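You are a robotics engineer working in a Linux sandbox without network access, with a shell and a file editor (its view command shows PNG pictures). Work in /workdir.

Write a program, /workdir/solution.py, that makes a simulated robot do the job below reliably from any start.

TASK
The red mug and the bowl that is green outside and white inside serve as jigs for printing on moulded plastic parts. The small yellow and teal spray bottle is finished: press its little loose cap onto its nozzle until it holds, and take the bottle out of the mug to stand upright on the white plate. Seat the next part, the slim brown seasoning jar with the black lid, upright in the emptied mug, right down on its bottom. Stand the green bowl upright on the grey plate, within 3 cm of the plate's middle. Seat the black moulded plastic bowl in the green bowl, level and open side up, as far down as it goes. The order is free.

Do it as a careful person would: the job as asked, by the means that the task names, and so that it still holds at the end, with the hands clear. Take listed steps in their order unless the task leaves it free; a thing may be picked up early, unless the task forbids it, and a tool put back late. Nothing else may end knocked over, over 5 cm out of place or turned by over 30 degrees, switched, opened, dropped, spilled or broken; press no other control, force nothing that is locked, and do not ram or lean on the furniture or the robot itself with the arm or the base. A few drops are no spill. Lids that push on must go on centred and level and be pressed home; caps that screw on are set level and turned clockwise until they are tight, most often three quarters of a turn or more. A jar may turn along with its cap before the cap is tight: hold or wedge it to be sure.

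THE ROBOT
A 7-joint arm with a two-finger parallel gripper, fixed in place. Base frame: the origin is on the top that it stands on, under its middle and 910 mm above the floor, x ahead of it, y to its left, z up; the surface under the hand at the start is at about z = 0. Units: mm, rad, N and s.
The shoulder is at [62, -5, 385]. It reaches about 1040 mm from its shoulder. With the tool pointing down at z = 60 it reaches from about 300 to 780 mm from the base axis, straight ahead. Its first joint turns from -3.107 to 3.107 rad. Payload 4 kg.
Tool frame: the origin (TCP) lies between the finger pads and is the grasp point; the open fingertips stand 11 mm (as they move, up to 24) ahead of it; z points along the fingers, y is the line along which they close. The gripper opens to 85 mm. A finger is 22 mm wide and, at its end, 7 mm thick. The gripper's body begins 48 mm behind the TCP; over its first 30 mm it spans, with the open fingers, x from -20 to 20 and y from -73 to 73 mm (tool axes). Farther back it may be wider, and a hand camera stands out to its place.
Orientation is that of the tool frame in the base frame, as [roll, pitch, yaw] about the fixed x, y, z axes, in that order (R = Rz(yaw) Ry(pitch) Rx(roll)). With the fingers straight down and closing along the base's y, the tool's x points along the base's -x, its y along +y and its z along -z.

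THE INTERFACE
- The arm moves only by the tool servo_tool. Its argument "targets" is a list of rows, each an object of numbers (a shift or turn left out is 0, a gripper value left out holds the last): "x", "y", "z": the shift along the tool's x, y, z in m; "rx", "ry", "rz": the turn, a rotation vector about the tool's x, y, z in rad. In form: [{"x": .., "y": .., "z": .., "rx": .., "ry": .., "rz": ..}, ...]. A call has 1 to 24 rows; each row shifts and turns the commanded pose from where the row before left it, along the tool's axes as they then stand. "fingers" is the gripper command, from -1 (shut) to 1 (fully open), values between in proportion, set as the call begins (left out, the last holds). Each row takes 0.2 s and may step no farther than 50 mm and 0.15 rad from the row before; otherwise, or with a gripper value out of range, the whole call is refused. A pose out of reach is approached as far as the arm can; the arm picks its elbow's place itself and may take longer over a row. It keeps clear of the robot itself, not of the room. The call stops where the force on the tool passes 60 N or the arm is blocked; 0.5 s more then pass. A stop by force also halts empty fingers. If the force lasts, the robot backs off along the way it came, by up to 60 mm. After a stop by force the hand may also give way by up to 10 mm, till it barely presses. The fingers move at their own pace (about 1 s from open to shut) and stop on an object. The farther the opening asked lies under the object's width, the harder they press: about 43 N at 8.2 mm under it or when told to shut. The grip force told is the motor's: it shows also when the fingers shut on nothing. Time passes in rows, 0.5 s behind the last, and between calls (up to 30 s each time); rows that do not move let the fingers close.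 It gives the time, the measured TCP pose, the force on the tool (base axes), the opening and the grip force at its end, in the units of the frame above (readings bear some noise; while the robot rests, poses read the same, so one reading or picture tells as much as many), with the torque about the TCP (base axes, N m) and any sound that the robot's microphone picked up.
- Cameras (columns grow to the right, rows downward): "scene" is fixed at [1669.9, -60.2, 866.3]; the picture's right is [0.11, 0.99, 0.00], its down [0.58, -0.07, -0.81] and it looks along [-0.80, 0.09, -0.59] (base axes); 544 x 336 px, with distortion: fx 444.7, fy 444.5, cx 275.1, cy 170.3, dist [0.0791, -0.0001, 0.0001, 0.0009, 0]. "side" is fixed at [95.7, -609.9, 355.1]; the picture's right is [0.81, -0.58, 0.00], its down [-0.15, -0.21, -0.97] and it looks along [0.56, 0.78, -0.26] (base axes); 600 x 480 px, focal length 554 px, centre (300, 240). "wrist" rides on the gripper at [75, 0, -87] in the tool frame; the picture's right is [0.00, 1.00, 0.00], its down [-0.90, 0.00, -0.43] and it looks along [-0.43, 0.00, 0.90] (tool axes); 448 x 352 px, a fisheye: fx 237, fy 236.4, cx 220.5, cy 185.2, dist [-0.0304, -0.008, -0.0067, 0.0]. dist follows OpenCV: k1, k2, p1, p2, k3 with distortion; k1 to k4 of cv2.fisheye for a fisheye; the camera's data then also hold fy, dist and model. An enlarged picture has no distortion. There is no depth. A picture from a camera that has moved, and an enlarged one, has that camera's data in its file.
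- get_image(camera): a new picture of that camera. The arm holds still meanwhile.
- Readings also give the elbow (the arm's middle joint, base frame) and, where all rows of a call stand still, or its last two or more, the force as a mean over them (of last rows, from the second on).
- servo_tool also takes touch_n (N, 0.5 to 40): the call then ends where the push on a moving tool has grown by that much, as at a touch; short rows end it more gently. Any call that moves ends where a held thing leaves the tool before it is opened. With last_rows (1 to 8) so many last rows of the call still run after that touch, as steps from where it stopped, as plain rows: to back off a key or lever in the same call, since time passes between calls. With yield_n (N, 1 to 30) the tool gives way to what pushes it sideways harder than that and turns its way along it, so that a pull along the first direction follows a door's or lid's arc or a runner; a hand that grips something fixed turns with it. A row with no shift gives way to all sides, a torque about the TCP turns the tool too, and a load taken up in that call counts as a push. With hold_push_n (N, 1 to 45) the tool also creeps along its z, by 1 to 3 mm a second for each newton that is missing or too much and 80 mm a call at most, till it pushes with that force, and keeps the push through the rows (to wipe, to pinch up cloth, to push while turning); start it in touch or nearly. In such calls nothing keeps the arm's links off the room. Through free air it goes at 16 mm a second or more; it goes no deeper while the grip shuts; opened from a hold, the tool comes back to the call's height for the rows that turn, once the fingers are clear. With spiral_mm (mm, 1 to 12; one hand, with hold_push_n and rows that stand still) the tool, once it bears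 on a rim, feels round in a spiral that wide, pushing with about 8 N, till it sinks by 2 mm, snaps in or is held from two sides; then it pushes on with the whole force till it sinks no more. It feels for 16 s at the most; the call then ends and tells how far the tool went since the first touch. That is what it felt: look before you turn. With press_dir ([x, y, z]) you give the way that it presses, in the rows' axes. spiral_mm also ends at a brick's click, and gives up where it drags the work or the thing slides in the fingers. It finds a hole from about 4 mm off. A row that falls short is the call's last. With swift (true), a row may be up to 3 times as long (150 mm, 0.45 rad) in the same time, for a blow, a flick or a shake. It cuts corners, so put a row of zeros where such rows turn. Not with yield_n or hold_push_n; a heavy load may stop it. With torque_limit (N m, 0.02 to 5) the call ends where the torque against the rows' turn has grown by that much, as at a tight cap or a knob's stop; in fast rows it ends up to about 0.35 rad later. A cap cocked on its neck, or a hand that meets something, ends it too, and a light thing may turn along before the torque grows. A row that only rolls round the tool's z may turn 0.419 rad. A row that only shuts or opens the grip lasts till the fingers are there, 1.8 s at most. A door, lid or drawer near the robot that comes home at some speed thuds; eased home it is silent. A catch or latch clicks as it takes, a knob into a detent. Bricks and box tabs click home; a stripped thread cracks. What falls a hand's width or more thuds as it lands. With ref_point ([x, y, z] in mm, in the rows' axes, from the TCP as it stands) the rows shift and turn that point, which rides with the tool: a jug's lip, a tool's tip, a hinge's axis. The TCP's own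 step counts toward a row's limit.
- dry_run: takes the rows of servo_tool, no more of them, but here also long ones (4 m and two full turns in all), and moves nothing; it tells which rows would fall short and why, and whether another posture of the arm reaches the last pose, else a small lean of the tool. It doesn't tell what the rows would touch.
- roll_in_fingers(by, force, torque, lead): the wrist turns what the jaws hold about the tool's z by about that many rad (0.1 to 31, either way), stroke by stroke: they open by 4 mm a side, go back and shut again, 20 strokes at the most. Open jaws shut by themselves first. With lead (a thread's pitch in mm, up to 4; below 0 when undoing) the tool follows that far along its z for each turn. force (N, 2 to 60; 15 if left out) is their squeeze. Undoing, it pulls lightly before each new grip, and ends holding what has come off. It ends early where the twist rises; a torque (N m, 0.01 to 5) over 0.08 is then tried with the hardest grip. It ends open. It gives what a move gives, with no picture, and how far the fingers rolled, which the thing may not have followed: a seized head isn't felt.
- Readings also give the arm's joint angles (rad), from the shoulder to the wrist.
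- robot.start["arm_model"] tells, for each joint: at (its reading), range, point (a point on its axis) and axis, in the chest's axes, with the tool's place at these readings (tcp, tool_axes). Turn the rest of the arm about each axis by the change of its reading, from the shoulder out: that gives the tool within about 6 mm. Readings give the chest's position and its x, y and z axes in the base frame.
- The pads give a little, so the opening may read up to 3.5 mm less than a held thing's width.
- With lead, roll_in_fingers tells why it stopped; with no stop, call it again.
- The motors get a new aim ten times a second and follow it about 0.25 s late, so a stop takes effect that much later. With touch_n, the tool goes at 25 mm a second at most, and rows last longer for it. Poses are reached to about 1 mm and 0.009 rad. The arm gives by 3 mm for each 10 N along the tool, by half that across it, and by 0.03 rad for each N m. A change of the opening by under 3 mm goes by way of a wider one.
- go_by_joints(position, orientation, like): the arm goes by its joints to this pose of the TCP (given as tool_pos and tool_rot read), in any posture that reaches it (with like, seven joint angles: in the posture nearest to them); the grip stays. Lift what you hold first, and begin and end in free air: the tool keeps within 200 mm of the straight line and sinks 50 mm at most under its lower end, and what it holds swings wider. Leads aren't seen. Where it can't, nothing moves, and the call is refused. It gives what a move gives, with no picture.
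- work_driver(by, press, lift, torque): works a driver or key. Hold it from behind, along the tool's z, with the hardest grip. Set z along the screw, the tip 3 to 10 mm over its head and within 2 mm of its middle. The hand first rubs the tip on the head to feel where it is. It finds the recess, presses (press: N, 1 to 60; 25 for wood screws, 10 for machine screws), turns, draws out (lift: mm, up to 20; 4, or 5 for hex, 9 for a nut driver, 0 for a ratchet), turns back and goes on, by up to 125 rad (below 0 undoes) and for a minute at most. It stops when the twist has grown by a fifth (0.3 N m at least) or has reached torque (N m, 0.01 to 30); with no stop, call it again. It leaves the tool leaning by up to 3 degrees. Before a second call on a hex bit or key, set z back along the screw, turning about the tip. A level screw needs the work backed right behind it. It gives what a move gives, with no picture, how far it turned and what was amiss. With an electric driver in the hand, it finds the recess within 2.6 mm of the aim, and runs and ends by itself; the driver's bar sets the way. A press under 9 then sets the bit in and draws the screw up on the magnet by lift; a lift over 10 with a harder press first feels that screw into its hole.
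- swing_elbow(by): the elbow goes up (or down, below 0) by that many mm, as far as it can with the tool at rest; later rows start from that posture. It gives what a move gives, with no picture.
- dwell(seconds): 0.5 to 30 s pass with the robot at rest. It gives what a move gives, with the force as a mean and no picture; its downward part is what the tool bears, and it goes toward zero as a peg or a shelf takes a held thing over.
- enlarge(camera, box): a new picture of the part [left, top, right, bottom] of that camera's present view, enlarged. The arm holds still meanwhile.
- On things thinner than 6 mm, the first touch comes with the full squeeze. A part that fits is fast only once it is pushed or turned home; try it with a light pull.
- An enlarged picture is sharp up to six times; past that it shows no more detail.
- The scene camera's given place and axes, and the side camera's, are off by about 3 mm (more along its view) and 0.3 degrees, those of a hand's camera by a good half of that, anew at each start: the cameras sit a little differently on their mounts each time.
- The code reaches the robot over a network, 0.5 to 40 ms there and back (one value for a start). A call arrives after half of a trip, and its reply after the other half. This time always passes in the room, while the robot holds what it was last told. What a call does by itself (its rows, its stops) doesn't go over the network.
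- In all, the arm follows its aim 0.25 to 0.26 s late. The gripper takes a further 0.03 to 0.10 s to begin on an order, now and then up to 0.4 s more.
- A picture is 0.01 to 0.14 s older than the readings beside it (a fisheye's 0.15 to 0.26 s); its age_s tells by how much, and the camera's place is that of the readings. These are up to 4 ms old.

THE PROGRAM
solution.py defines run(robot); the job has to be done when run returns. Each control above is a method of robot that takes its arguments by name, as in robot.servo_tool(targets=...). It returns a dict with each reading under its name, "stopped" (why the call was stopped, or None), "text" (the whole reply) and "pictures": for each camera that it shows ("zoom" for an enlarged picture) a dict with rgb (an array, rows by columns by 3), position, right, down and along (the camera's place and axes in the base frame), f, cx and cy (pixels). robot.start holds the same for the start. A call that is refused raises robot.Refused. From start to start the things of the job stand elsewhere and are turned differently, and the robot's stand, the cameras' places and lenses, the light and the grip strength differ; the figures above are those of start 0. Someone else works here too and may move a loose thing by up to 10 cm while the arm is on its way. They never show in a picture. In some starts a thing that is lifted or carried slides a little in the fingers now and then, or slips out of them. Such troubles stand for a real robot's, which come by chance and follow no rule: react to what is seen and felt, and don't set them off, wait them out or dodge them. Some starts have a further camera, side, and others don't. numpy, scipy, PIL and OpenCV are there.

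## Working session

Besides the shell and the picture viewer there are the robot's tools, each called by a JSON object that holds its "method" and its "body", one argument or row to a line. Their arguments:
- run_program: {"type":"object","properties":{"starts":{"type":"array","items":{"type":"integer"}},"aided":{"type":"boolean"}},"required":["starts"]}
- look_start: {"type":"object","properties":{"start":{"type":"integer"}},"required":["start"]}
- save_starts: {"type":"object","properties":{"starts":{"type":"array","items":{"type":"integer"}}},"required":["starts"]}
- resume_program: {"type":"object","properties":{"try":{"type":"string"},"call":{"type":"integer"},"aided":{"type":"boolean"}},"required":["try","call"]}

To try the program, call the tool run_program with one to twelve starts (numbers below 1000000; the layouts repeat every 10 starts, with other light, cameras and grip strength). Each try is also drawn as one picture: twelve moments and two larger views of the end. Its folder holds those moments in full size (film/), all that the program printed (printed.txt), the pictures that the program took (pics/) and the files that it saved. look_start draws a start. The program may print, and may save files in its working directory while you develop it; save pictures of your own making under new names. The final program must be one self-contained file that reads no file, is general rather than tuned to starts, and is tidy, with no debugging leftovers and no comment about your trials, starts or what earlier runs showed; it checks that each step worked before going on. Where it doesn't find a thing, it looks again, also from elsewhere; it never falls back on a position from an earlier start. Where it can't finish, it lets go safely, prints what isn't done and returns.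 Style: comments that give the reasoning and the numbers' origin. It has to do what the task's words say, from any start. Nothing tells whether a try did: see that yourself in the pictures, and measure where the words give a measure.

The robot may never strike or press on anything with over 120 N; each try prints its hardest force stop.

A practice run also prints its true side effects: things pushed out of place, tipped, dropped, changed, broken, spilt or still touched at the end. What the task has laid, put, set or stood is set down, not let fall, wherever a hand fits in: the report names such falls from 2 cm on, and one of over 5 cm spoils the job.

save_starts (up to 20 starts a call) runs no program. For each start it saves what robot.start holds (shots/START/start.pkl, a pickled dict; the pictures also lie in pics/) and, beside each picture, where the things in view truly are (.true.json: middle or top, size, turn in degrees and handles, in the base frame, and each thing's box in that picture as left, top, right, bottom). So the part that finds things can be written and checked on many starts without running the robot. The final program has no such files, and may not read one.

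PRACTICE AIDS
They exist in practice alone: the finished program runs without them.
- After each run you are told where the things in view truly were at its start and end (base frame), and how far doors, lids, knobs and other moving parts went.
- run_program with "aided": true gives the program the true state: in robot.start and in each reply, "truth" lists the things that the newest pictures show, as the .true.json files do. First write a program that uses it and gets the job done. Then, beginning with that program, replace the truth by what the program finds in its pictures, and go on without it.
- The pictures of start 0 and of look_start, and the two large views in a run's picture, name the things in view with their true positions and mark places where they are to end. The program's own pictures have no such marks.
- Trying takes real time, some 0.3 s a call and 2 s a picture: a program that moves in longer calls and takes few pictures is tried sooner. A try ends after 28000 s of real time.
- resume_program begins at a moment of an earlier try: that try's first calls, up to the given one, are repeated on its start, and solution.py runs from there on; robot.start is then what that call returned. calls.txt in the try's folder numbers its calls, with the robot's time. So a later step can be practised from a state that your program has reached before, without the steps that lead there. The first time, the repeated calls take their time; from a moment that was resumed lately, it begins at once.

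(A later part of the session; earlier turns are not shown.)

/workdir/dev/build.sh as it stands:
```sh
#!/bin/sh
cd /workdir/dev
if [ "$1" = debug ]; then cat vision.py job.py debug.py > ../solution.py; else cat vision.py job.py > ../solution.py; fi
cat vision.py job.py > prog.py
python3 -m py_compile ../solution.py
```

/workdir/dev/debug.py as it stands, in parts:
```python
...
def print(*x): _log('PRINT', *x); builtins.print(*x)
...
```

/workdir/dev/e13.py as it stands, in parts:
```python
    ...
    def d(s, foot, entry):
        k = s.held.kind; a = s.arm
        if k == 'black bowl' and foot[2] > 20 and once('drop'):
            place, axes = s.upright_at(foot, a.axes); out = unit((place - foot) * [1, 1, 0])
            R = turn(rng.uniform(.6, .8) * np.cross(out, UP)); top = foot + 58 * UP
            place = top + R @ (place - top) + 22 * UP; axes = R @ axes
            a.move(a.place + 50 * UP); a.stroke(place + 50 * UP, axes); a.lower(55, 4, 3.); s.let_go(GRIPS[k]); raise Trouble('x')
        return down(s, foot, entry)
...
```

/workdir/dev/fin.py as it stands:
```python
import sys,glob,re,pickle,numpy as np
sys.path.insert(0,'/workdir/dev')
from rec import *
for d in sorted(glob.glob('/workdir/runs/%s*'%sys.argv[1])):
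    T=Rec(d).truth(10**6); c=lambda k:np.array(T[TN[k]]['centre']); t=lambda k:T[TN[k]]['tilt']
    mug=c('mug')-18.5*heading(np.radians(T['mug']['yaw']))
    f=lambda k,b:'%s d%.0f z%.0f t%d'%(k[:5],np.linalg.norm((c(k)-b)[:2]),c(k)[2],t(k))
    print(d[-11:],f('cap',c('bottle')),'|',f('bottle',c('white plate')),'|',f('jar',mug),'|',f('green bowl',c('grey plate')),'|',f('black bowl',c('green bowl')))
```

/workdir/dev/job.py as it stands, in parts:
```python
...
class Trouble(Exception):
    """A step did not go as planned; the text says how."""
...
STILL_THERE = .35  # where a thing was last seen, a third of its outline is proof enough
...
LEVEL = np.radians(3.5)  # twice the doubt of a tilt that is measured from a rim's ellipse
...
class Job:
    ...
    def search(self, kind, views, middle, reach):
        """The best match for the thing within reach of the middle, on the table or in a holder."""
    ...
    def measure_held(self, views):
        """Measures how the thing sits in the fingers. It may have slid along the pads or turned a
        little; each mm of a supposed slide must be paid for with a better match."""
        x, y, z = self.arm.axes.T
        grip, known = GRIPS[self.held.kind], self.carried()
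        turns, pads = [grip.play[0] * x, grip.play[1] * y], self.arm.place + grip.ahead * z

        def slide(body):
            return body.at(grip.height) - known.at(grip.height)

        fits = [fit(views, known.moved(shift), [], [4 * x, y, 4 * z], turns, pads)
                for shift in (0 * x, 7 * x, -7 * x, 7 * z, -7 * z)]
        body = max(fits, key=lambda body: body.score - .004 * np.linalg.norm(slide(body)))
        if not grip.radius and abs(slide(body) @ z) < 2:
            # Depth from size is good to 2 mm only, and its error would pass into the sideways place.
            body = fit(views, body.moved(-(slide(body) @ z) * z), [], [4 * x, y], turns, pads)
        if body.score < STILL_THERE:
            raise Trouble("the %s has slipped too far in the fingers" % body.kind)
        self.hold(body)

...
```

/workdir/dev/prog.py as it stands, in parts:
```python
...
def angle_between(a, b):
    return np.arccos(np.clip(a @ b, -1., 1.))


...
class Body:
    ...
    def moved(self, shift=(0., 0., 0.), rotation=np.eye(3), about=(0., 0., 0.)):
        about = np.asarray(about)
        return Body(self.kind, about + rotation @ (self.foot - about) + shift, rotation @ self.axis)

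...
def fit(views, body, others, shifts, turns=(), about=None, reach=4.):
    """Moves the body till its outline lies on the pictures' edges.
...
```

{"method": "run_program", "body": {
  "starts": [150,152,154,155,157,159],
  "aided": true
}}

```text
start 150: the program ran to its end; ended at 285 s after 230 calls; force stops 0; side effects: none; picture: runs/034_start150/film.png
truly, at the start (base frame, mm): throat spray bottle middle [680.0, -70.0, 83.0], turned 0.0 degrees; small serving plate middle [464.0, -74.0, 13.0], turned 4.0 degrees; seasoning jar middle [582.0, 88.0, 63.0], turned 87.0 degrees; mug middle [680.0, -88.0, 48.0], turned -90.0 degrees; cereal bowl middle [850.0, 150.0, 34.0], turned 0.0 degrees; side plate middle [840.0, -40.0, 10.0], turned 0.0 degrees; black plastic bowl middle [712.0, 257.0, 30.0], turned 0.0 degrees; seasoning jar flip lid middle [582.0, 88.0, 130.0], turned to -0.0 degrees (shut 0.0, open 150.0); lid middle [670.0, 50.0, 16.0], turned 0.0 degrees
truly, at the end (base frame, mm): throat spray bottle middle [462.0, -74.0, 82.0], turned 0.0 degrees; small serving plate middle [464.0, -74.0, 13.0], turned 4.0 degrees; seasoning jar middle [683.0, -72.0, 70.0], turned 67.0 degrees; mug middle [680.0, -88.0, 48.0], turned -90.0 degrees; cereal bowl middle [840.0, -39.0, 40.0], turned -51.0 degrees; side plate middle [840.0, -40.0, 10.0], turned 0.0 degrees; black plastic bowl middle [840.0, -40.0, 64.0], turned -53.0 degrees; lid middle [462.0, -74.0, 166.0], turned -119.0 degrees; seasoning jar flip lid middle [683.0, -72.0, 137.0], turned to -0.0 degrees (shut 0.0, open 150.0); spinach leaf middle [340.0, 263.0, 8.0], turned 90.0 degrees; clear salad tub middle [310.0, 267.0, 43.0], turned 95.0 degrees; bag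 of shredded cheese middle [494.0, 388.0, 54.0]; spinach leaf middle [278.0, 196.0, 9.0], turned 21.0 degrees; crumpled clear bag middle [628.0, 387.0, 41.0]
truly, parts that move: seasoning jar flip lid turns from 0 (shut) to 150 (open) degrees: -0 at the start, -0 to 0.1 on the way, -0 at the end; salt canister spout turns from 0 (shut) to 60 (open) degrees: -0 at the start, -0 to -0 on the way, -0 at the end; egg carton lid turns from 0 (shut) to 165 (open) degrees: 6.9 at the start, 6.9 to 6.9 on the way, 6.9 at the end
Trouble: x

start 152: the program ran to its end; ended at 455 s after 344 calls; force stops 0; side effects: none; picture: runs/034_start152/film.png
truly, at the start (base frame, mm): throat spray bottle middle [730.0, -20.0, 83.0], turned 0.0 degrees; small serving plate middle [335.0, -17.0, 13.0], turned -172.0 degrees; seasoning jar middle [604.0, 231.0, 63.0], turned -104.0 degrees; mug middle [730.0, -38.0, 48.0], turned -90.0 degrees; cereal bowl middle [900.0, 200.0, 34.0], turned 0.0 degrees; side plate middle [890.0, 10.0, 10.0], turned 0.0 degrees; black plastic bowl middle [762.0, 307.0, 30.0], turned 0.0 degrees; seasoning jar flip lid middle [604.0, 231.0, 130.0], turned to -0.0 degrees (shut 0.0, open 150.0)
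truly, at the end (base frame, mm): throat spray bottle middle [337.0, -17.0, 82.0], turned 4.0 degrees; small serving plate middle [335.0, -17.0, 13.0], turned -172.0 degrees; seasoning jar middle [729.0, -19.0, 70.0], turned -131.0 degrees; mug middle [730.0, -38.0, 48.0], turned -90.0 degrees; cereal bowl middle [895.0, 8.0, 40.0], turned -55.0 degrees; side plate middle [890.0, 10.0, 10.0], turned 0.0 degrees; black plastic bowl middle [897.0, 7.0, 64.0], turned -43.0 degrees; lid middle [337.0, -17.0, 166.0], turned -74.0 degrees; seasoning jar flip lid middle [729.0, -19.0, 137.0], turned to -0.0 degrees (shut 0.0, open 150.0); spinach leaf middle [328.0, 246.0, 9.0], turned 21.0 degrees
truly, parts that move: seasoning jar flip lid turns from 0 (shut) to 150 (open) degrees: -0 at the start, -0 to -0 on the way, -0 at the end; salt canister spout turns from 0 (shut) to 60 (open) degrees: -0 at the start, -0 to -0 on the way, -0 at the end; egg carton lid turns from 0 (shut) to 165 (open) degrees: 6.9 at the start, 6.9 to 6.9 on the way, 6.9 at the end
Trouble: x

start 154: the program ran to its end; ended at 309 s after 253 calls; force stops 0; side effects: none; picture: runs/034_start154/film.png
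truly, at the start (base frame, mm): throat spray bottle middle [630.0, -20.0, 83.0], turned 0.0 degrees; small serving plate middle [452.0, -18.0, 13.0], turned -180.0 degrees; seasoning jar middle [500.0, 175.0, 63.0], turned -167.0 degrees; mug middle [630.0, -38.0, 48.0], turned -90.0 degrees; cereal bowl middle [800.0, 200.0, 34.0], turned 0.0 degrees; side plate middle [790.0, 10.0, 10.0], turned 0.0 degrees; black plastic bowl middle [662.0, 307.0, 30.0], turned 0.0 degrees; seasoning jar flip lid middle [500.0, 175.0, 130.0], turned to -0.0 degrees (shut 0.0, open 150.0); bag of shredded cheese middle [444.0, 438.0, 54.0]; crumpled clear bag middle [578.0, 437.0, 41.0]; clear salad tub middle [260.0, 317.0, 43.0], turned 95.0 degrees; spinach leaf middle [290.0, 313.0, 8.0], turned 90.0 degrees; lid middle [620.0, 100.0, 16.0], turned 0.0 degrees; salt canister spout middle [830.0, 329.0, 137.0], turned to -0.0 degrees (shut 0.0, open 60.0); spinach leaf middle [228.0, 246.0, 9.0], turned 21.0 degrees
truly, at the end (base frame, mm): throat spray bottle middle [451.0, -18.0, 82.0], turned 0.0 degrees; small serving plate middle [452.0, -18.0, 13.0], turned -180.0 degrees; seasoning jar middle [634.0, -21.0, 70.0], turned 84.0 degrees; mug middle [630.0, -38.0, 48.0], turned -90.0 degrees; cereal bowl middle [791.0, 9.0, 40.0], turned -49.0 degrees; side plate middle [790.0, 10.0, 10.0], turned 0.0 degrees; black plastic bowl middle [791.0, 9.0, 64.0], turned -78.0 degrees; lid middle [451.0, -18.0, 166.0], turned -79.0 degrees; seasoning jar flip lid middle [634.0, -21.0, 137.0], turned to 0.0 degrees (shut 0.0, open 150.0); salt canister spout middle [830.0, 329.0, 137.0], turned to -0.0 degrees (shut 0.0, open 60.0)
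truly, parts that move: seasoning jar flip lid turns from 0 (shut) to 150 (open) degrees: -0 at the start, -0 to -0 on the way, 0 at the end; salt canister spout turns from 0 (shut) to 60 (open) degrees: -0 at the start, -0 to -0 on the way, -0 at the end; egg carton lid turns from 0 (shut) to 165 (open) degrees: 6.9 at the start, 6.9 to 6.9 on the way, 6.9 at the end
Trouble: x

start 155: the program ran to its end; ended at 444 s after 324 calls; force stops 0; side effects: none; picture: runs/034_start155/film.png
truly, at the start (base frame, mm): throat spray bottle middle [680.0, -20.0, 83.0], turned 0.0 degrees; small serving plate middle [409.0, 10.0, 13.0], turned 73.0 degrees; seasoning jar middle [503.0, 263.0, 63.0], turned -59.0 degrees; mug middle [680.0, -38.0, 48.0], turned -90.0 degrees; cereal bowl middle [850.0, 200.0, 34.0], turned 0.0 degrees; side plate middle [840.0, 10.0, 10.0], turned 0.0 degrees; black plastic bowl middle [712.0, 307.0, 30.0], turned 0.0 degrees; seasoning jar flip lid middle [503.0, 263.0, 130.0], turned to -0.0 degrees (shut 0.0, open 150.0); lid middle [670.0, 100.0, 16.0], turned 0.0 degrees
truly, at the end (base frame, mm): throat spray bottle middle [409.0, 9.0, 82.0], turned 0.0 degrees; small serving plate middle [409.0, 10.0, 13.0], turned 73.0 degrees; seasoning jar middle [683.0, -16.0, 70.0], turned -80.0 degrees; mug middle [681.0, -37.0, 48.0], turned -90.0 degrees; cereal bowl middle [834.0, 17.0, 40.0], turned -54.0 degrees; side plate middle [840.0, 10.0, 10.0], turned 0.0 degrees; black plastic bowl middle [834.0, 17.0, 64.0], turned -41.0 degrees; lid middle [409.0, 9.0, 166.0], turned -79.0 degrees; seasoning jar flip lid middle [683.0, -16.0, 137.0], turned to -0.0 degrees (shut 0.0, open 150.0); spinach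 leaf middle [278.0, 246.0, 9.0], turned 21.0 degrees
truly, parts that move: seasoning jar flip lid turns from 0 (shut) to 150 (open) degrees: -0 at the start, -0 to -0 on the way, -0 at the end; salt canister spout turns from 0 (shut) to 60 (open) degrees: -0 at the start, -0 to -0 on the way, -0 at the end; egg carton lid turns from 0 (shut) to 165 (open) degrees: 6.9 at the start, 6.9 to 6.9 on the way, 6.9 at the end
Trouble: x
Trouble: the thing left the fingers

start 157: the program ran to its end; ended at 342 s after 283 calls; force stops 0; side effects: none; picture: runs/034_start157/film.png
truly, at the start (base frame, mm): throat spray bottle middle [680.0, -20.0, 83.0], turned 0.0 degrees; small serving plate middle [442.0, 39.0, 13.0], turned 92.0 degrees; seasoning jar middle [536.0, 235.0, 63.0], turned -150.0 degrees; mug middle [680.0, -38.0, 48.0], turned -90.0 degrees; cereal bowl middle [850.0, 200.0, 34.0], turned 0.0 degrees; side plate middle [840.0, 10.0, 10.0], turned 0.0 degrees; black plastic bowl middle [712.0, 307.0, 30.0], turned 0.0 degrees; clear salad tub middle [310.0, 317.0, 43.0], turned 95.0 degrees; short pepper oil bottle middle [319.0, 606.0, 126.0], turned 50.0 degrees; spinach leaf middle [288.0, 398.0, 9.0], turned 160.0 degrees; seasoning jar flip lid middle [536.0, 235.0, 130.0], turned to -0.0 degrees (shut 0.0, open 150.0); spinach leaf middle [340.0, 313.0, 8.0], turned 90.0 degrees; spinach leaf middle [278.0, 246.0, 9.0], turned 21.0 degrees; tall pepper oil bottle middle [304.0, 686.0, 173.0], turned 50.0 degrees; bag of shredded cheese middle [494.0, 438.0, 54.0]
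truly, at the end (base frame, mm): throat spray bottle middle [443.0, 38.0, 82.0], turned 10.0 degrees; small serving plate middle [442.0, 39.0, 13.0], turned 92.0 degrees; seasoning jar middle [685.0, -17.0, 70.0], turned -89.0 degrees; mug middle [681.0, -38.0, 48.0], turned -90.0 degrees; cereal bowl middle [842.0, 8.0, 40.0], turned -50.0 degrees; side plate middle [840.0, 10.0, 10.0], turned 0.0 degrees; black plastic bowl middle [843.0, 7.0, 64.0], turned -89.0 degrees; lid middle [443.0, 38.0, 166.0], turned -69.0 degrees; seasoning jar flip lid middle [684.0, -17.0, 137.0], turned to -0.0 degrees (shut 0.0, open 150.0); spinach leaf middle [278.0, 246.0, 9.0], turned 21.0 degrees; spinach leaf middle [340.0, 313.0, 8.0], turned 90.0 degrees; clear salad tub middle [310.0, 317.0, 43.0], turned 95.0 degrees
truly, parts that move: seasoning jar flip lid turns from 0 (shut) to 150 (open) degrees: -0 at the start, -0 to -0 on the way, -0 at the end; salt canister spout turns from 0 (shut) to 60 (open) degrees: -0 at the start, -0 to -0 on the way, -0 at the end; egg carton lid turns from 0 (shut) to 165 (open) degrees: 6.9 at the start, 6.9 to 6.9 on the way, 6.9 at the end
Trouble: the thing left the fingers
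Trouble: x

start 159: the program ran to its end; ended at 295 s after 235 calls; force stops 0; side effects: none; picture: runs/034_start159/film.png
truly, at the start (base frame, mm): throat spray bottle middle [730.0, -20.0, 83.0], turned 0.0 degrees; small serving plate middle [494.0, 1.0, 13.0], turned -177.0 degrees; seasoning jar middle [544.0, 177.0, 63.0], turned 126.0 degrees; mug middle [730.0, -38.0, 48.0], turned -90.0 degrees; cereal bowl middle [900.0, 200.0, 34.0], turned 0.0 degrees; side plate middle [890.0, 10.0, 10.0], turned 0.0 degrees; black plastic bowl middle [719.0, 253.0, 30.0], turned 4.0 degrees
truly, at the end (base frame, mm): throat spray bottle middle [496.0, 1.0, 82.0], turned -4.0 degrees; small serving plate middle [494.0, 1.0, 13.0], turned -177.0 degrees; seasoning jar middle [732.0, -21.0, 70.0], turned 105.0 degrees; mug middle [730.0, -38.0, 48.0], turned -90.0 degrees; cereal bowl middle [893.0, 14.0, 40.0], turned -59.0 degrees; side plate middle [890.0, 10.0, 10.0], turned 0.0 degrees; black plastic bowl middle [893.0, 13.0, 64.0], turned -60.0 degrees; lid middle [496.0, 1.0, 166.0], turned -82.0 degrees; seasoning jar flip lid middle [732.0, -21.0, 137.0], turned to -0.0 degrees (shut 0.0, open 150.0); spinach leaf middle [328.0, 246.0, 9.0], turned 21.0 degrees; clear salad tub middle [360.0, 317.0, 43.0], turned 95.0 degrees; spinach leaf middle [390.0, 313.0, 8.0], turned 90.0 degrees
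truly, parts that move: seasoning jar flip lid turns from 0 (shut) to 150 (open) degrees: -0 at the start, -0 to 0.2 on the way, -0 at the end; salt canister spout turns from 0 (shut) to 60 (open) degrees: -0 at the start, -0 to -0 on the way, -0 at the end
Trouble: x
```

```bash
cd /workdir/dev; python3 fin.py 034; for s in 150 152 154 155 157 159; do echo == $s; grep -A900 "FAULT drop" ../runs/034_start$s/log.txt | grep "search 'black bowl' np\|plan_grip\|!!! [SM][LO][IV][DE][ D] [cs]\|False\|RAISES\|take_stock$" | sed 's/  */ /g; s/<black bowl \[[^>]*> <black bowl[^>]*>//' | cut -c1-150 | tail -n +3 | head -10; done; cp job.py job_v6.py; cp vision.py vision_v6.py
```

```text
34_start150 cap d0 z166 t0 | bottl d2 z82 t0 | jar d4 z70 t0 | green d1 z40 t0 | black d1 z64 t2
34_start152 cap d0 z166 t0 | bottl d2 z82 t0 | jar d1 z70 t0 | green d5 z40 t0 | black d2 z64 t4
34_start154 cap d0 z166 t0 | bottl d1 z82 t0 | jar d4 z70 t0 | green d1 z40 t0 | black d0 z64 t2
34_start155 cap d0 z166 t0 | bottl d1 z82 t0 | jar d3 z70 t0 | green d9 z40 t0 | black d0 z64 t2
34_start157 cap d0 z166 t0 | bottl d1 z82 t0 | jar d5 z70 t0 | green d3 z40 t0 | black d1 z64 t3
34_start159 cap d0 z166 t0 | bottl d2 z82 t0 | jar d2 z70 t0 | green d5 z40 t0 | black d1 z64 t2
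== 150
186 search 'black bowl' np.float64(460.0) -> <black bowl [842.2 -39.4 34.5] tilt 0.0 sc 0.95 ERR [2.2 0.6 0. ] ttilt 1>
186 plan_grip  None -> (array([-0.8, 0.6, 0. ]), -1, 0.0)
222 take_stock
== 152
193 search 'black bowl' np.float64(460.0) -> <black bowl [887. 10.1 34.5] tilt 0.0 sc 0.87 ERR [-3. 2.1 0. ] ttilt 5>
202 plan_grip  None -> (array([-0.8, 0.6, 0. ]), -1, 0.0)
219 !!! MOVED cereal bowl [890.0, 8.0, 41.0] [857.0, 38.0, 43.0] 5
249 plan_grip <green bowl [857.3 36.9 6. ] tilt 0.0 sc 0.96 ERR [ 0.3 -1.1 -3. ] ttilt 5> <green bowl [888.8 10.5 6. ] tilt 0.0 sc 0.00 ERR [ 31.8 -27
286 plan_grip  None -> (array([-0.9, -0.3, 0. ]), -1, 0.0)
327 take_stock
== 154
209 search 'black bowl' np.float64(460.0) -> <black bowl [774.5 21.2 52. ] tilt 22.7 sc 0.85 ERR [1.6 0.8 1.3] ttilt 23>
209 plan_grip  None -> (array([-0.9, 0.3, 0. ]), -1, 0.0)
246 take_stock
== 155
212 search 'black bowl' np.float64(460.0) -> <black bowl [812.9 34. 58.8] tilt 47.1 sc 0.73 ERR [-0.2 -0.7 -1.1] ttilt 41>
221 plan_grip  None -> (array([-0.3, 0.9, 0. ]), -1, 0.8)
227 !!! MOVED cereal bowl [841.0, 9.0, 40.0] [832.0, 17.0, 40.0] 0
234 approach -> False
234 plan_grip  None -> (array([-0.8, 0.6, 0. ]), -1, 0.0)
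250 transfer RAISES Trouble('the thing left the fingers')
250 take_stock
259 search 'black bowl' np.float64(460.0) -> <black bowl [832.5 18. 34.5] tilt 0.0 sc 0.87 ERR [-0.5 -1. 0. ] ttilt 1>
268 plan_grip  None -> (array([-0.8, 0.6, 0. ]), -1, 0.0)
307 take_stock
== 157
236 search 'black bowl' np.float64(460.0) -> <black bowl [824. 22.6 50.5] tilt 25.9 sc 0.81 ERR [ 2.1 -0.9 -2. ] ttilt 24>
236 plan_grip  None -> (array([-0.8, 0.6, 0. ]), -1, 0.4)
275 take_stock
== 159
190 search 'black bowl' np.float64(460.0) -> <black bowl [891.9 11.7 34.5] tilt 0.0 sc 0.82 ERR [1.9 0.7 0. ] ttilt 1>
190 plan_grip  None -> (array([-0.9, 0.5, 0. ]), -1, 0.0)
227 take_stock
```

```bash
cd /workdir/dev; for s in 152 157; do grep "measure_held\|set_down\|measure <black\|touch_n': 4\|fingers" ../runs/034_start$s/log.txt | sed 's/  */ /g; s/measure <black[^>]*>//' | cut -c1-200 | tail -13; echo; done
```

```text
303 . servo 1 {'fingers': -1.0} [691. 279.8 67.9] F [0.7, 0.4, -0.4] T [0.02, -0.09, 0.0] w 2.9 
306 measure_held -> <black bowl [760.9 306.2 128.7] tilt 1.2 sc 0.00 ERR [0.5 0.3 0.2] ttilt 1> hs 0.91 inhand [ 0.2 49.9 89. ] axis [-0.1 18.9]
310 measure_held -> <black bowl [ 827. -103.7 180.7] tilt 1.3 sc 0.00 ERR [-0.7 0.7 -0.8] ttilt 0> hs 0.92 inhand [ 1.3 47.8 89.4] axis [-1. 20.]
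314 measure_held -> <black bowl [889. 10.9 90.4] tilt 1.9 sc 0.00 ERR [-3.2 0.4 3.9] ttilt 1> hs 0.91 inhand [-0.9 46.9 89.4] axis [ 0.8 20.5]
314 set_down array([892.1, 9.2, 34.5]) np.float64(50.5)
318 . servo 8 {'touch_n': 4} [825.5 45.4 112.8] F [0.8, 0.3, -0.9] T [0.05, 0.03, -0.01] w 2.9 
319 . servo 19 {'touch_n': 4} [826.8 45.6 101.3] F [1.1, 0.6, 1.2] T [-0.01, -0.08, 0.07] w 3.2 stopped in row 11: the force on the tool changed by as much 
321 measure_held -> <black bowl [896.2 8.5 35.4] tilt 2.6 sc 0.00 ERR [-2.1 1.4 0.9] ttilt 4> hs 0.91 inhand [ 1.3 49.4 90. ] axis [-0.6 18.8]
322 . servo 1 {'fingers': -0.74} [826.1 45.5 100.9] F [0.5, 0.2, 0.1] T [0.0, -0.01, 0.01] w 10.8 
323 . servo 1 {'fingers': -0.29} [826.1 45.5 101. ] F [-0.9, -0.2, -0.5] T [0.01, -0.02, 0.0] w 30.0 
324 set_down -> True
327  -> <black bowl [894.1 8.1 34.5] tilt 0.0 sc 0.83 ERR [-2.9 1.1 0. ] ttilt 4>
335  -> <black bowl [893.7 8.6 34.5] tilt 0.0 sc 0.87 ERR [-3.3 1.6 0. ] ttilt 4>

249 . servo 1 {'fingers': -1.0} [789.7 48.4 143. ] F [0.0, 0.2, -0.7] T [-0.02, -0.01, -0.02] w 2.9 
252 measure_held -> <black bowl [820.3 28.6 161.9] tilt 27.2 sc 0.00 ERR [-0.4 1. -0.9] ttilt 26> hs 0.81 inhand [-28.2 48.1 88.3] axis [19. 20.4]
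258 measure_held -> <black bowl [751.2 -85.5 176.1] tilt 0.5 sc 0.00 ERR [-0.6 0.5 -1.4] ttilt 2> hs 0.95 inhand [-28.8 47.4 88.4] axis [19.2 20.6]
262 measure_held -> <black bowl [841.4 8.3 91.9] tilt 0.7 sc 0.00 ERR [-0.4 0.6 -1.6] ttilt 2> hs 0.95 inhand [-29.2 47.7 88.7] axis [19.6 20.5]
262 set_down array([840.6, 9.5, 34.5]) np.float64(50.5)
266 . servo 8 {'touch_n': 4} [786.5 65.9 116.4] F [0.6, 0.2, -0.3] T [-0.03, 0.06, -0.02] w 2.9 
267 . servo 19 {'touch_n': 4} [787.6 65.2 104.9] F [0.6, 1.1, 0.4] T [-0.01, -0.05, 0.04] w 2.9 stopped in row 10: the force on the tool changed by as much 
269 measure_held -> <black bowl [844.4 6.2 32.3] tilt 2.4 sc 0.00 ERR [ 0.2 -0.4 -2.2] ttilt 3> hs 0.96 inhand [-30. 50.1 92.9] axis [19. 18.7]
270 . servo 1 {'fingers': -0.74} [787.2 65.1 105. ] F [0.0, 0.2, 0.4] T [0.0, 0.01, 0.02] w 10.7 
271 . servo 1 {'fingers': -0.29} [787.3 65.1 105. ] F [0.3, 0.6, -0.2] T [-0.02, 0.01, -0.02] w 30.0 
272 set_down -> True
275  -> <black bowl [841.6 7.6 34.5] tilt 0.0 sc 0.91 ERR [-1.4 0.6 0. ] ttilt 3>
283  -> <black bowl [842.4 8.3 34.5] tilt 0.0 sc 0.93 ERR [-0.6 1.3 0. ] ttilt 3>
```

```bash
cd /workdir/dev; cat > a14.py <<'EOF'
import glob,re,numpy as np
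from collections import Counter
rows=[]
for f in sorted(glob.glob('/workdir/runs/0[23]*/log.txt')+glob.glob('/workdir/runs/013*/log.txt')):
    L=open(f).read().split('\n'); seq=None
    for l in L:
        if 'plan_grip <black bowl' in l:
            m=re.search(r'plan_grip <black bowl \[([^\]]*)\] tilt ([\d.]+).*\), (-?1), (-?[\d.]+)\)',l)
            if m and float(m[1].split()[2])<1 and float(m[2])==0 and abs(float(m[4]))<.01: seq=[int(m[3])]; rows.append(seq)
            else: seq=None
        elif 'measure_held -> <black' in l and seq is not None:
            m=re.search(r'tilt ([\d.]+) sc.*ttilt (\d+)>.*axis \[([^\]]*)\]',l); a=[float(x) for x in m[3].split()]
            seq.append((float(m[1]),int(m[2]),a[0],a[1]*-seq[0]))
        elif 'set_down' in l or 'FAULT' in l or 'RAISES' in l: seq=None
rows=[r for r in rows if len(r)>=4]
print(len(rows),'first true tilt',Counter(r[1][1] for r in rows),'hover true',Counter(r[-1][1] for r in rows))
for i in (1,2,-1):
    A=np.array([r[i][2:] for r in rows]); print(i,np.median(A,0),A.std(0).round(2),np.percentile(A,[5,95],axis=0).round(1).tolist())
for t in range(5):
    A=np.array([r[1][2:] for r in rows if r[1][1]==t])
    if len(A): print('first true',t,len(A),A.mean(0).round(1),A.std(0).round(1))
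print([ (r[2][2:],r[-1][1]) for r in rows if r[-1][1]>=2])
print([ (r[2][2:]) for r in rows if r[-1][1]==0][:20])
EOF
python3 a14.py
```

```text
91 first true tilt Counter({1: 78, 2: 10, 3: 2, 4: 1}) hover true Counter({1: 33, 0: 31, 2: 21, 3: 5, 5: 1})
1 [-0.2 19.2] [1.19 0.42] [[-1.8, 18.5], [2.3, 19.8]]
2 [ 0.3 19.4] [1.07 0.53] [[-2.0, 19.0], [1.6, 20.5]]
-1 [ 0.3 19.5] [1.49 0.71] [[-2.2, 18.6], [2.0, 20.6]]
first true 1 78 [-0.2 19.2] [1.1 0.4]
first true 2 10 [ 0.5 19.3] [0.9 0.2]
first true 3 2 [ 2.  19.4] [0.3 0.1]
first true 4 1 [-4.5 19.4] [0. 0.]
[((-2.4, 19.3), 2), ((0.8, 20.7), 2), ((-3.0, 17.9), 3), ((0.8, 19.5), 2), ((1.2, 19.6), 2), ((0.7, 20.4), 2), ((1.1, 19.5), 5), ((-1.3, 19.5), 2), ((-1.4, 20.1), 2), ((0.3, 19.2), 2), ((1.4, 19.3), 2), ((0.4, 19.4), 2), ((0.3, 19.4), 2), ((0.4, 19.2), 2), ((-1.2, 20.5), 3), ((-1.7, 20.2), 3), ((-3.2, 22.1), 3), ((0.1, 19.1), 2), ((-0.4, 19.6), 3), ((-0.7, 20.7), 2), ((-1.1, 20.4), 2), ((0.4, 19.3), 2), ((-2.4, 18.6), 2), ((-0.7, 20.3), 2), ((1.3, 20.2), 2), ((-2.8, 19.2), 2), ((-1.0, 20.1), 2)]
[(1.1, 19.4), (1.8, 19.2), (0.6, 19.4), (0.4, 19.4), (0.3, 19.5), (0.8, 19.2), (-0.3, 19.3), (0.6, 19.0), (-0.4, 19.5), (0.9, 19.3), (1.0, 19.5), (1.0, 19.6), (1.9, 19.1), (0.5, 19.3), (-0.5, 19.3), (0.5, 19.2), (1.6, 19.5), (-0.2, 19.4), (2.4, 19.2), (0.6, 19.2)]
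```

```bash
cd /workdir/dev; python3 - <<'EOF'
s=open('job.py').read()
def rep(a,b):
    global s
    assert s.count(a)==1,(s.count(a),a)
    s=s.replace(a,b)
rep('''        if body.score < STILL_THERE:
            raise Trouble("the %s has slipped too far''','''        if body.kind == "black bowl" and angle_between(body.axis, known.axis) < LEVEL:
            # Unless it has clearly turned, the pads keep this thin wall truer than a picture can tell.
            body = fit(views, known.moved(body.top - known.top), [], [4 * x, y, 4 * z])
        if body.score < STILL_THERE:
            raise Trouble("the %s has slipped too far''')
open('job.py','w').write(s)
EOF
./build.sh debug
```

```text
(no output)
```

{"method": "run_program", "body": {
  "starts": [160,161,162,163,164,165,166,167,168,169],
  "aided": true
}}

```text
start 160: the program ran to its end; ended at 235 s after 196 calls; force stops 0; side effects: none; picture: runs/035_start160/film.png
truly, at the start (base frame, mm): throat spray bottle middle [680.0, -70.0, 83.0], turned 0.0 degrees; small serving plate middle [464.0, -74.0, 13.0], turned 4.0 degrees; seasoning jar middle [582.0, 88.0, 63.0], turned 87.0 degrees; mug middle [680.0, -88.0, 48.0], turned -90.0 degrees; cereal bowl middle [850.0, 150.0, 34.0], turned 0.0 degrees; side plate middle [840.0, -40.0, 10.0], turned 0.0 degrees; black plastic bowl middle [712.0, 257.0, 30.0], turned 0.0 degrees; seasoning jar flip lid middle [582.0, 88.0, 130.0], turned to -0.0 degrees (shut 0.0, open 150.0); lid middle [670.0, 50.0, 16.0], turned 0.0 degrees; spinach leaf middle [340.0, 263.0, 8.0], turned 90.0 degrees; spinach leaf middle [278.0, 196.0, 9.0], turned 21.0 degrees; clear salad tub middle [310.0, 267.0, 43.0], turned 95.0 degrees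; bag of shredded cheese middle [494.0, 388.0, 54.0]; crumpled clear bag middle [628.0, 387.0, 41.0]; salt canister spout middle [880.0, 279.0, 137.0], turned to -0.0 degrees (shut 0.0, open 60.0)
truly, at the end (base frame, mm): throat spray bottle middle [463.0, -75.0, 82.0], turned 0.0 degrees; small serving plate middle [464.0, -74.0, 13.0], turned 4.0 degrees; seasoning jar middle [682.0, -69.0, 70.0], turned 68.0 degrees; mug middle [680.0, -88.0, 48.0], turned -90.0 degrees; cereal bowl middle [840.0, -39.0, 40.0], turned -50.0 degrees; side plate middle [840.0, -40.0, 10.0], turned 0.0 degrees; black plastic bowl middle [840.0, -39.0, 64.0], turned -56.0 degrees; lid middle [463.0, -75.0, 166.0], turned -118.0 degrees; seasoning jar flip lid middle [683.0, -69.0, 137.0], turned to -0.0 degrees (shut 0.0, open 150.0); spinach leaf middle [340.0, 263.0, 8.0], turned 90.0 degrees; clear salad tub middle [310.0, 267.0, 43.0], turned 95.0 degrees; bag of shredded cheese middle [494.0, 388.0, 54.0]; spinach leaf middle [278.0, 196.0, 9.0], turned 21.0 degrees; crumpled clear bag middle [628.0, 387.0, 41.0]
truly, parts that move: seasoning jar flip lid turns from 0 (shut) to 150 (open) degrees: -0 at the start, -0 to 0.1 on the way, -0 at the end; salt canister spout turns from 0 (shut) to 60 (open) degrees: -0 at the start, -0 to -0 on the way, -0 at the end; egg carton lid turns from 0 (shut) to 165 (open) degrees: 6.9 at the start, 6.9 to 6.9 on the way, 6.9 at the end

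start 161: the program ran to its end; ended at 258 s after 216 calls; force stops 0; side effects: none; picture: runs/035_start161/film.png
truly, at the start (base frame, mm): throat spray bottle middle [680.0, -20.0, 83.0], turned 0.0 degrees; small serving plate middle [499.0, -11.0, 13.0], turned -99.0 degrees; seasoning jar middle [528.0, 200.0, 63.0], turned -132.0 degrees; mug middle [680.0, -38.0, 48.0], turned -90.0 degrees; cereal bowl middle [850.0, 200.0, 34.0], turned 0.0 degrees; side plate middle [840.0, 10.0, 10.0], turned 0.0 degrees; black plastic bowl middle [712.0, 307.0, 30.0], turned 0.0 degrees
truly, at the end (base frame, mm): throat spray bottle middle [499.0, -10.0, 82.0], turned 0.0 degrees; small serving plate middle [499.0, -11.0, 13.0], turned -98.0 degrees; seasoning jar middle [681.0, -21.0, 70.0], turned 116.0 degrees; mug middle [680.0, -38.0, 48.0], turned -90.0 degrees; cereal bowl middle [843.0, 18.0, 40.0], turned -45.0 degrees; side plate middle [840.0, 10.0, 10.0], turned 0.0 degrees; black plastic bowl middle [843.0, 18.0, 64.0], turned -44.0 degrees; lid middle [499.0, -10.0, 166.0], turned -79.0 degrees; seasoning jar flip lid middle [681.0, -21.0, 137.0], turned to 0.0 degrees (shut 0.0, open 150.0); spinach leaf middle [278.0, 246.0, 9.0], turned 21.0 degrees; spinach leaf middle [340.0, 313.0, 8.0], turned 90.0 degrees; clear salad tub middle [310.0, 317.0, 43.0], turned 95.0 degrees
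truly, parts that move: seasoning jar flip lid turns from 0 (shut) to 150 (open) degrees: -0 at the start, -0 to -0 on the way, 0 at the end; salt canister spout turns from 0 (shut) to 60 (open) degrees: -0 at the start, -0 to -0 on the way, -0 at the end; egg carton lid turns from 0 (shut) to 165 (open) degrees: 6.9 at the start, 6.9 to 6.9 on the way, 6.9 at the end

start 162: the program ran to its end; ended at 292 s after 216 calls; force stops 0; side effects: none; picture: runs/035_start162/film.png
truly, at the start (base frame, mm): throat spray bottle middle [730.0, -20.0, 83.0], turned 0.0 degrees; small serving plate middle [335.0, -17.0, 13.0], turned -172.0 degrees; seasoning jar middle [604.0, 231.0, 63.0], turned -104.0 degrees; mug middle [730.0, -38.0, 48.0], turned -90.0 degrees; cereal bowl middle [900.0, 200.0, 34.0], turned 0.0 degrees; side plate middle [890.0, 10.0, 10.0], turned 0.0 degrees; black plastic bowl middle [762.0, 307.0, 30.0], turned 0.0 degrees; seasoning jar flip lid middle [604.0, 231.0, 130.0], turned to -0.0 degrees (shut 0.0, open 150.0); lid middle [720.0, 100.0, 16.0], turned 0.0 degrees
truly, at the end (base frame, mm): throat spray bottle middle [335.0, -18.0, 82.0], turned 0.0 degrees; small serving plate middle [335.0, -17.0, 13.0], turned -171.0 degrees; seasoning jar middle [733.0, -20.0, 70.0], turned -124.0 degrees; mug middle [730.0, -38.0, 48.0], turned -90.0 degrees; cereal bowl middle [889.0, 13.0, 40.0], turned -51.0 degrees; side plate middle [890.0, 10.0, 10.0], turned 0.0 degrees; black plastic bowl middle [889.0, 12.0, 64.0], turned -59.0 degrees; lid middle [335.0, -18.0, 166.0], turned -79.0 degrees; seasoning jar flip lid middle [733.0, -20.0, 137.0], turned to -0.0 degrees (shut 0.0, open 150.0); spinach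 leaf middle [328.0, 246.0, 9.0], turned 21.0 degrees
truly, parts that move: seasoning jar flip lid turns from 0 (shut) to 150 (open) degrees: -0 at the start, -0 to -0 on the way, -0 at the end; salt canister spout turns from 0 (shut) to 60 (open) degrees: -0 at the start, -0 to -0 on the way, -0 at the end; egg carton lid turns from 0 (shut) to 165 (open) degrees: 6.9 at the start, 6.9 to 6.9 on the way, 6.9 at the end

start 163: the program ran to its end; ended at 334 s after 267 calls; force stops 0; side effects: none; picture: runs/035_start163/film.png
truly, at the start (base frame, mm): throat spray bottle middle [680.0, -70.0, 83.0], turned 0.0 degrees; small serving plate middle [475.0, -20.0, 13.0], turned -91.0 degrees; seasoning jar middle [542.0, 189.0, 63.0], turned -143.0 degrees; mug middle [680.0, -88.0, 48.0], turned -90.0 degrees; cereal bowl middle [850.0, 150.0, 34.0], turned 0.0 degrees; side plate middle [849.0, -79.0, 10.0], turned 90.0 degrees; black plastic bowl middle [712.0, 257.0, 30.0], turned 0.0 degrees; seasoning jar flip lid middle [542.0, 189.0, 130.0], turned to -0.0 degrees (shut 0.0, open 150.0); bag of shredded cheese middle [494.0, 388.0, 54.0]; clear salad tub middle [310.0, 267.0, 43.0], turned 95.0 degrees; spinach leaf middle [340.0, 263.0, 8.0], turned 90.0 degrees; crumpled clear bag middle [628.0, 387.0, 41.0]; short pepper oil bottle middle [319.0, 556.0, 126.0], turned 50.0 degrees; spinach leaf middle [288.0, 348.0, 9.0], turned 160.0 degrees; wide herb oil bottle middle [439.0, 609.0, 129.0], turned 50.0 degrees; spinach leaf middle [278.0, 196.0, 9.0], turned 21.0 degrees
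truly, at the end (base frame, mm): throat spray bottle middle [474.0, -20.0, 82.0], turned 9.0 degrees; small serving plate middle [475.0, -20.0, 13.0], turned -91.0 degrees; seasoning jar middle [682.0, -70.0, 70.0], turned 97.0 degrees; mug middle [680.0, -88.0, 48.0], turned -90.0 degrees; cereal bowl middle [849.0, -77.0, 40.0], turned -50.0 degrees; side plate middle [849.0, -79.0, 10.0], turned 90.0 degrees; black plastic bowl middle [849.0, -78.0, 64.0], turned -68.0 degrees; lid middle [474.0, -20.0, 166.0], turned -80.0 degrees; seasoning jar flip lid middle [682.0, -70.0, 137.0], turned to -0.0 degrees (shut 0.0, open 150.0); spinach leaf middle [340.0, 263.0, 8.0], turned 90.0 degrees; clear salad tub middle [310.0, 267.0, 43.0], turned 95.0 degrees; bag of shredded cheese middle [494.0, 388.0, 54.0]; spinach leaf middle [278.0, 196.0, 9.0], turned 21.0 degrees; crumpled clear bag middle [628.0, 387.0, 41.0]
truly, parts that move: seasoning jar flip lid turns from 0 (shut) to 150 (open) degrees: -0 at the start, -0 to -0 on the way, -0 at the end; salt canister spout turns from 0 (shut) to 60 (open) degrees: -0 at the start, -0 to -0 on the way, -0 at the end; egg carton lid turns from 0 (shut) to 165 (open) degrees: 6.9 at the start, 6.9 to 6.9 on the way, 6.9 at the end
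Trouble: the thing left the fingers
Trouble: the thing left the fingers

start 164: the program ran to its end; ended at 257 s after 215 calls; force stops 0; side effects: none; picture: runs/035_start164/film.png
truly, at the start (base frame, mm): throat spray bottle middle [630.0, -20.0, 83.0], turned 0.0 degrees; small serving plate middle [452.0, -18.0, 13.0], turned -180.0 degrees; seasoning jar middle [500.0, 175.0, 63.0], turned -167.0 degrees; mug middle [630.0, -38.0, 48.0], turned -90.0 degrees; cereal bowl middle [800.0, 200.0, 34.0], turned 0.0 degrees; side plate middle [790.0, 10.0, 10.0], turned 0.0 degrees; black plastic bowl middle [662.0, 307.0, 30.0], turned 0.0 degrees; seasoning jar flip lid middle [500.0, 175.0, 130.0], turned to -0.0 degrees (shut 0.0, open 150.0); lid middle [620.0, 100.0, 16.0], turned 0.0 degrees
truly, at the end (base frame, mm): throat spray bottle middle [451.0, -18.0, 82.0], turned 0.0 degrees; small serving plate middle [452.0, -18.0, 13.0], turned -180.0 degrees; seasoning jar middle [632.0, -20.0, 70.0], turned 83.0 degrees; mug middle [630.0, -38.0, 48.0], turned -90.0 degrees; cereal bowl middle [791.0, 9.0, 40.0], turned -51.0 degrees; side plate middle [790.0, 10.0, 10.0], turned 0.0 degrees; black plastic bowl middle [791.0, 9.0, 64.0], turned -58.0 degrees; lid middle [451.0, -18.0, 166.0], turned -79.0 degrees; seasoning jar flip lid middle [632.0, -20.0, 137.0], turned to 0.0 degrees (shut 0.0, open 150.0); salt canister spout middle [830.0, 329.0, 137.0], turned to -0.0 degrees (shut 0.0, open 60.0)
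truly, parts that move: seasoning jar flip lid turns from 0 (shut) to 150 (open) degrees: -0 at the start, -0 to -0 on the way, 0 at the end; salt canister spout turns from 0 (shut) to 60 (open) degrees: -0 at the start, -0 to -0 on the way, -0 at the end; egg carton lid turns from 0 (shut) to 165 (open) degrees: 6.9 at the start, 6.9 to 6.9 on the way, 6.9 at the end

start 165: the program ran to its end; ended at 290 s after 215 calls; force stops 0; side effects: none; picture: runs/035_start165/film.png
truly, at the start (base frame, mm): throat spray bottle middle [680.0, -20.0, 83.0], turned 0.0 degrees; small serving plate middle [409.0, 10.0, 13.0], turned 73.0 degrees; seasoning jar middle [503.0, 263.0, 63.0], turned -59.0 degrees; mug middle [680.0, -38.0, 48.0], turned -90.0 degrees; cereal bowl middle [850.0, 200.0, 34.0], turned 0.0 degrees; side plate middle [840.0, 10.0, 10.0], turned 0.0 degrees; black plastic bowl middle [712.0, 307.0, 30.0], turned 0.0 degrees; seasoning jar flip lid middle [503.0, 263.0, 130.0], turned to -0.0 degrees (shut 0.0, open 150.0); lid middle [670.0, 100.0, 16.0], turned 0.0 degrees; bag of shredded cheese middle [494.0, 438.0, 54.0]
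truly, at the end (base frame, mm): throat spray bottle middle [410.0, 11.0, 82.0], turned -3.0 degrees; small serving plate middle [409.0, 10.0, 13.0], turned 73.0 degrees; seasoning jar middle [685.0, -19.0, 70.0], turned -84.0 degrees; mug middle [681.0, -38.0, 48.0], turned -91.0 degrees; cereal bowl middle [840.0, 9.0, 40.0], turned -51.0 degrees; side plate middle [840.0, 10.0, 10.0], turned 0.0 degrees; black plastic bowl middle [840.0, 9.0, 64.0], turned -55.0 degrees; lid middle [410.0, 11.0, 166.0], turned -82.0 degrees; seasoning jar flip lid middle [685.0, -19.0, 137.0], turned to 0.0 degrees (shut 0.0, open 150.0); spinach leaf middle [278.0, 246.0, 9.0], turned 21.0 degrees
truly, parts that move: seasoning jar flip lid turns from 0 (shut) to 150 (open) degrees: -0 at the start, -0 to -0 on the way, 0 at the end; salt canister spout turns from 0 (shut) to 60 (open) degrees: -0 at the start, -0 to -0 on the way, -0 at the end; egg carton lid turns from 0 (shut) to 165 (open) degrees: 6.9 at the start, 6.9 to 6.9 on the way, 6.9 at the end

start 166: the program ran to its end; ended at 242 s after 191 calls; force stops 0; side effects: none; picture: runs/035_start166/film.png
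truly, at the start (base frame, mm): throat spray bottle middle [730.0, -20.0, 83.0], turned 0.0 degrees; small serving plate middle [361.0, 8.0, 13.0], turned -170.0 degrees; seasoning jar middle [542.0, 266.0, 63.0], turned -110.0 degrees; mug middle [730.0, -38.0, 48.0], turned -90.0 degrees; cereal bowl middle [900.0, 200.0, 34.0], turned 0.0 degrees; side plate middle [890.0, 10.0, 10.0], turned 0.0 degrees; black plastic bowl middle [716.0, 263.0, 30.0], turned 89.0 degrees
truly, at the end (base frame, mm): throat spray bottle middle [364.0, 10.0, 82.0], turned 0.0 degrees; small serving plate middle [361.0, 8.0, 13.0], turned -170.0 degrees; seasoning jar middle [735.0, -23.0, 70.0], turned -141.0 degrees; mug middle [731.0, -38.0, 48.0], turned -90.0 degrees; cereal bowl middle [889.0, 13.0, 40.0], turned -51.0 degrees; side plate middle [890.0, 10.0, 10.0], turned 0.0 degrees; black plastic bowl middle [889.0, 13.0, 64.0], turned 35.0 degrees; lid middle [364.0, 10.0, 166.0], turned -79.0 degrees; seasoning jar flip lid middle [735.0, -22.0, 137.0], turned to 0.0 degrees (shut 0.0, open 150.0); spinach leaf middle [328.0, 246.0, 9.0], turned 21.0 degrees; clear salad tub middle [360.0, 317.0, 43.0], turned 95.0 degrees; spinach leaf middle [390.0, 313.0, 8.0], turned 90.0 degrees
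truly, parts that move: seasoning jar flip lid turns from 0 (shut) to 150 (open) degrees: -0 at the start, -0 to -0 on the way, 0 at the end; salt canister spout turns from 0 (shut) to 60 (open) degrees: -0 at the start, -0 to -0 on the way, -0 at the end

start 167: the program ran to its end; ended at 268 s after 222 calls; force stops 0; side effects: none; picture: runs/035_start167/film.png
truly, at the start (base frame, mm): throat spray bottle middle [680.0, -20.0, 83.0], turned 0.0 degrees; small serving plate middle [442.0, 39.0, 13.0], turned 92.0 degrees; seasoning jar middle [536.0, 235.0, 63.0], turned -150.0 degrees; mug middle [680.0, -38.0, 48.0], turned -90.0 degrees; cereal bowl middle [850.0, 200.0, 34.0], turned 0.0 degrees; side plate middle [840.0, 10.0, 10.0], turned 0.0 degrees; black plastic bowl middle [712.0, 307.0, 30.0], turned 0.0 degrees; seasoning jar flip lid middle [536.0, 235.0, 130.0], turned to -0.0 degrees (shut 0.0, open 150.0); clear salad tub middle [310.0, 317.0, 43.0], turned 95.0 degrees; spinach leaf middle [278.0, 246.0, 9.0], turned 21.0 degrees; spinach leaf middle [340.0, 313.0, 8.0], turned 90.0 degrees; bag of shredded cheese middle [494.0, 438.0, 54.0]; spinach leaf middle [288.0, 398.0, 9.0], turned 160.0 degrees; lid middle [670.0, 100.0, 16.0], turned 0.0 degrees
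truly, at the end (base frame, mm): throat spray bottle middle [442.0, 40.0, 82.0], turned 10.0 degrees; small serving plate middle [442.0, 39.0, 13.0], turned 92.0 degrees; seasoning jar middle [684.0, -21.0, 70.0], turned -90.0 degrees; mug middle [680.0, -38.0, 48.0], turned -90.0 degrees; cereal bowl middle [839.0, 13.0, 40.0], turned -51.0 degrees; side plate middle [840.0, 10.0, 10.0], turned 0.0 degrees; black plastic bowl middle [839.0, 13.0, 64.0], turned -62.0 degrees; lid middle [442.0, 40.0, 166.0], turned -69.0 degrees; seasoning jar flip lid middle [683.0, -21.0, 137.0], turned to 0.0 degrees (shut 0.0, open 150.0); spinach leaf middle [278.0, 246.0, 9.0], turned 21.0 degrees; spinach leaf middle [340.0, 313.0, 8.0], turned 90.0 degrees; clear salad tub middle [310.0, 317.0, 43.0], turned 95.0 degrees
truly, parts that move: seasoning jar flip lid turns from 0 (shut) to 150 (open) degrees: -0 at the start, -0 to -0 on the way, 0 at the end; salt canister spout turns from 0 (shut) to 60 (open) degrees: -0 at the start, -0 to -0 on the way, -0 at the end; egg carton lid turns from 0 (shut) to 165 (open) degrees: 6.9 at the start, 6.9 to 6.9 on the way, 6.9 at the end

start 168: the program ran to its end; ended at 224 s after 192 calls; force stops 0; side effects: none; picture: runs/035_start168/film.png
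truly, at the start (base frame, mm): throat spray bottle middle [680.0, -20.0, 83.0], turned 0.0 degrees; small serving plate middle [510.0, 10.0, 13.0], turned 0.0 degrees; seasoning jar middle [531.0, 176.0, 63.0], turned 128.0 degrees; mug middle [680.0, -38.0, 48.0], turned -90.0 degrees; cereal bowl middle [850.0, 200.0, 34.0], turned 0.0 degrees; side plate middle [840.0, 10.0, 10.0], turned 0.0 degrees; black plastic bowl middle [712.0, 307.0, 30.0], turned 0.0 degrees
truly, at the end (base frame, mm): throat spray bottle middle [509.0, 11.0, 82.0], turned 0.0 degrees; small serving plate middle [510.0, 10.0, 13.0], turned 0.0 degrees; seasoning jar middle [681.0, -20.0, 70.0], turned 108.0 degrees; mug middle [680.0, -38.0, 48.0], turned -90.0 degrees; cereal bowl middle [841.0, 11.0, 40.0], turned -51.0 degrees; side plate middle [840.0, 10.0, 10.0], turned 0.0 degrees; black plastic bowl middle [841.0, 11.0, 64.0], turned -60.0 degrees; lid middle [509.0, 11.0, 166.0], turned -80.0 degrees; seasoning jar flip lid middle [681.0, -20.0, 137.0], turned to 0.0 degrees (shut 0.0, open 150.0); spinach leaf middle [278.0, 246.0, 9.0], turned 21.0 degrees; spinach leaf middle [340.0, 313.0, 8.0], turned 90.0 degrees; clear salad tub middle [310.0, 317.0, 43.0], turned 95.0 degrees
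truly, parts that move: seasoning jar flip lid turns from 0 (shut) to 150 (open) degrees: -0 at the start, -0 to 0.1 on the way, 0 at the end; salt canister spout turns from 0 (shut) to 60 (open) degrees: -0 at the start, -0 to -0 on the way, -0 at the end; egg carton lid turns from 0 (shut) to 165 (open) degrees: 6.9 at the start, 6.9 to 6.9 on the way, 6.9 at the end

start 169: the program ran to its end; ended at 253 s after 201 calls; force stops 0; side effects: none; picture: runs/035_start169/film.png
truly, at the start (base frame, mm): throat spray bottle middle [730.0, -20.0, 83.0], turned 0.0 degrees; small serving plate middle [494.0, 1.0, 13.0], turned -177.0 degrees; seasoning jar middle [544.0, 177.0, 63.0], turned 126.0 degrees; mug middle [730.0, -38.0, 48.0], turned -90.0 degrees; cereal bowl middle [900.0, 200.0, 34.0], turned 0.0 degrees; side plate middle [890.0, 10.0, 10.0], turned 0.0 degrees; black plastic bowl middle [719.0, 253.0, 30.0], turned 4.0 degrees
truly, at the end (base frame, mm): throat spray bottle middle [495.0, 2.0, 82.0], turned 0.0 degrees; small serving plate middle [494.0, 1.0, 13.0], turned -176.0 degrees; seasoning jar middle [732.0, -21.0, 70.0], turned 106.0 degrees; mug middle [730.0, -38.0, 48.0], turned -90.0 degrees; cereal bowl middle [892.0, 10.0, 40.0], turned -62.0 degrees; side plate middle [890.0, 10.0, 10.0], turned 0.0 degrees; black plastic bowl middle [892.0, 10.0, 64.0], turned -43.0 degrees; lid middle [495.0, 2.0, 166.0], turned -79.0 degrees; seasoning jar flip lid middle [732.0, -21.0, 137.0], turned to -0.0 degrees (shut 0.0, open 150.0); spinach leaf middle [328.0, 246.0, 9.0], turned 21.0 degrees; clear salad tub middle [360.0, 317.0, 43.0], turned 95.0 degrees; spinach leaf middle [390.0, 313.0, 8.0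], turned 90.0 degrees
truly, parts that move: seasoning jar flip lid turns from 0 (shut) to 150 (open) degrees: -0 at the start, -0 to 0.2 on the way, -0 at the end; salt canister spout turns from 0 (shut) to 60 (open) degrees: -0 at the start, -0 to -0 on the way, -0 at the end
```

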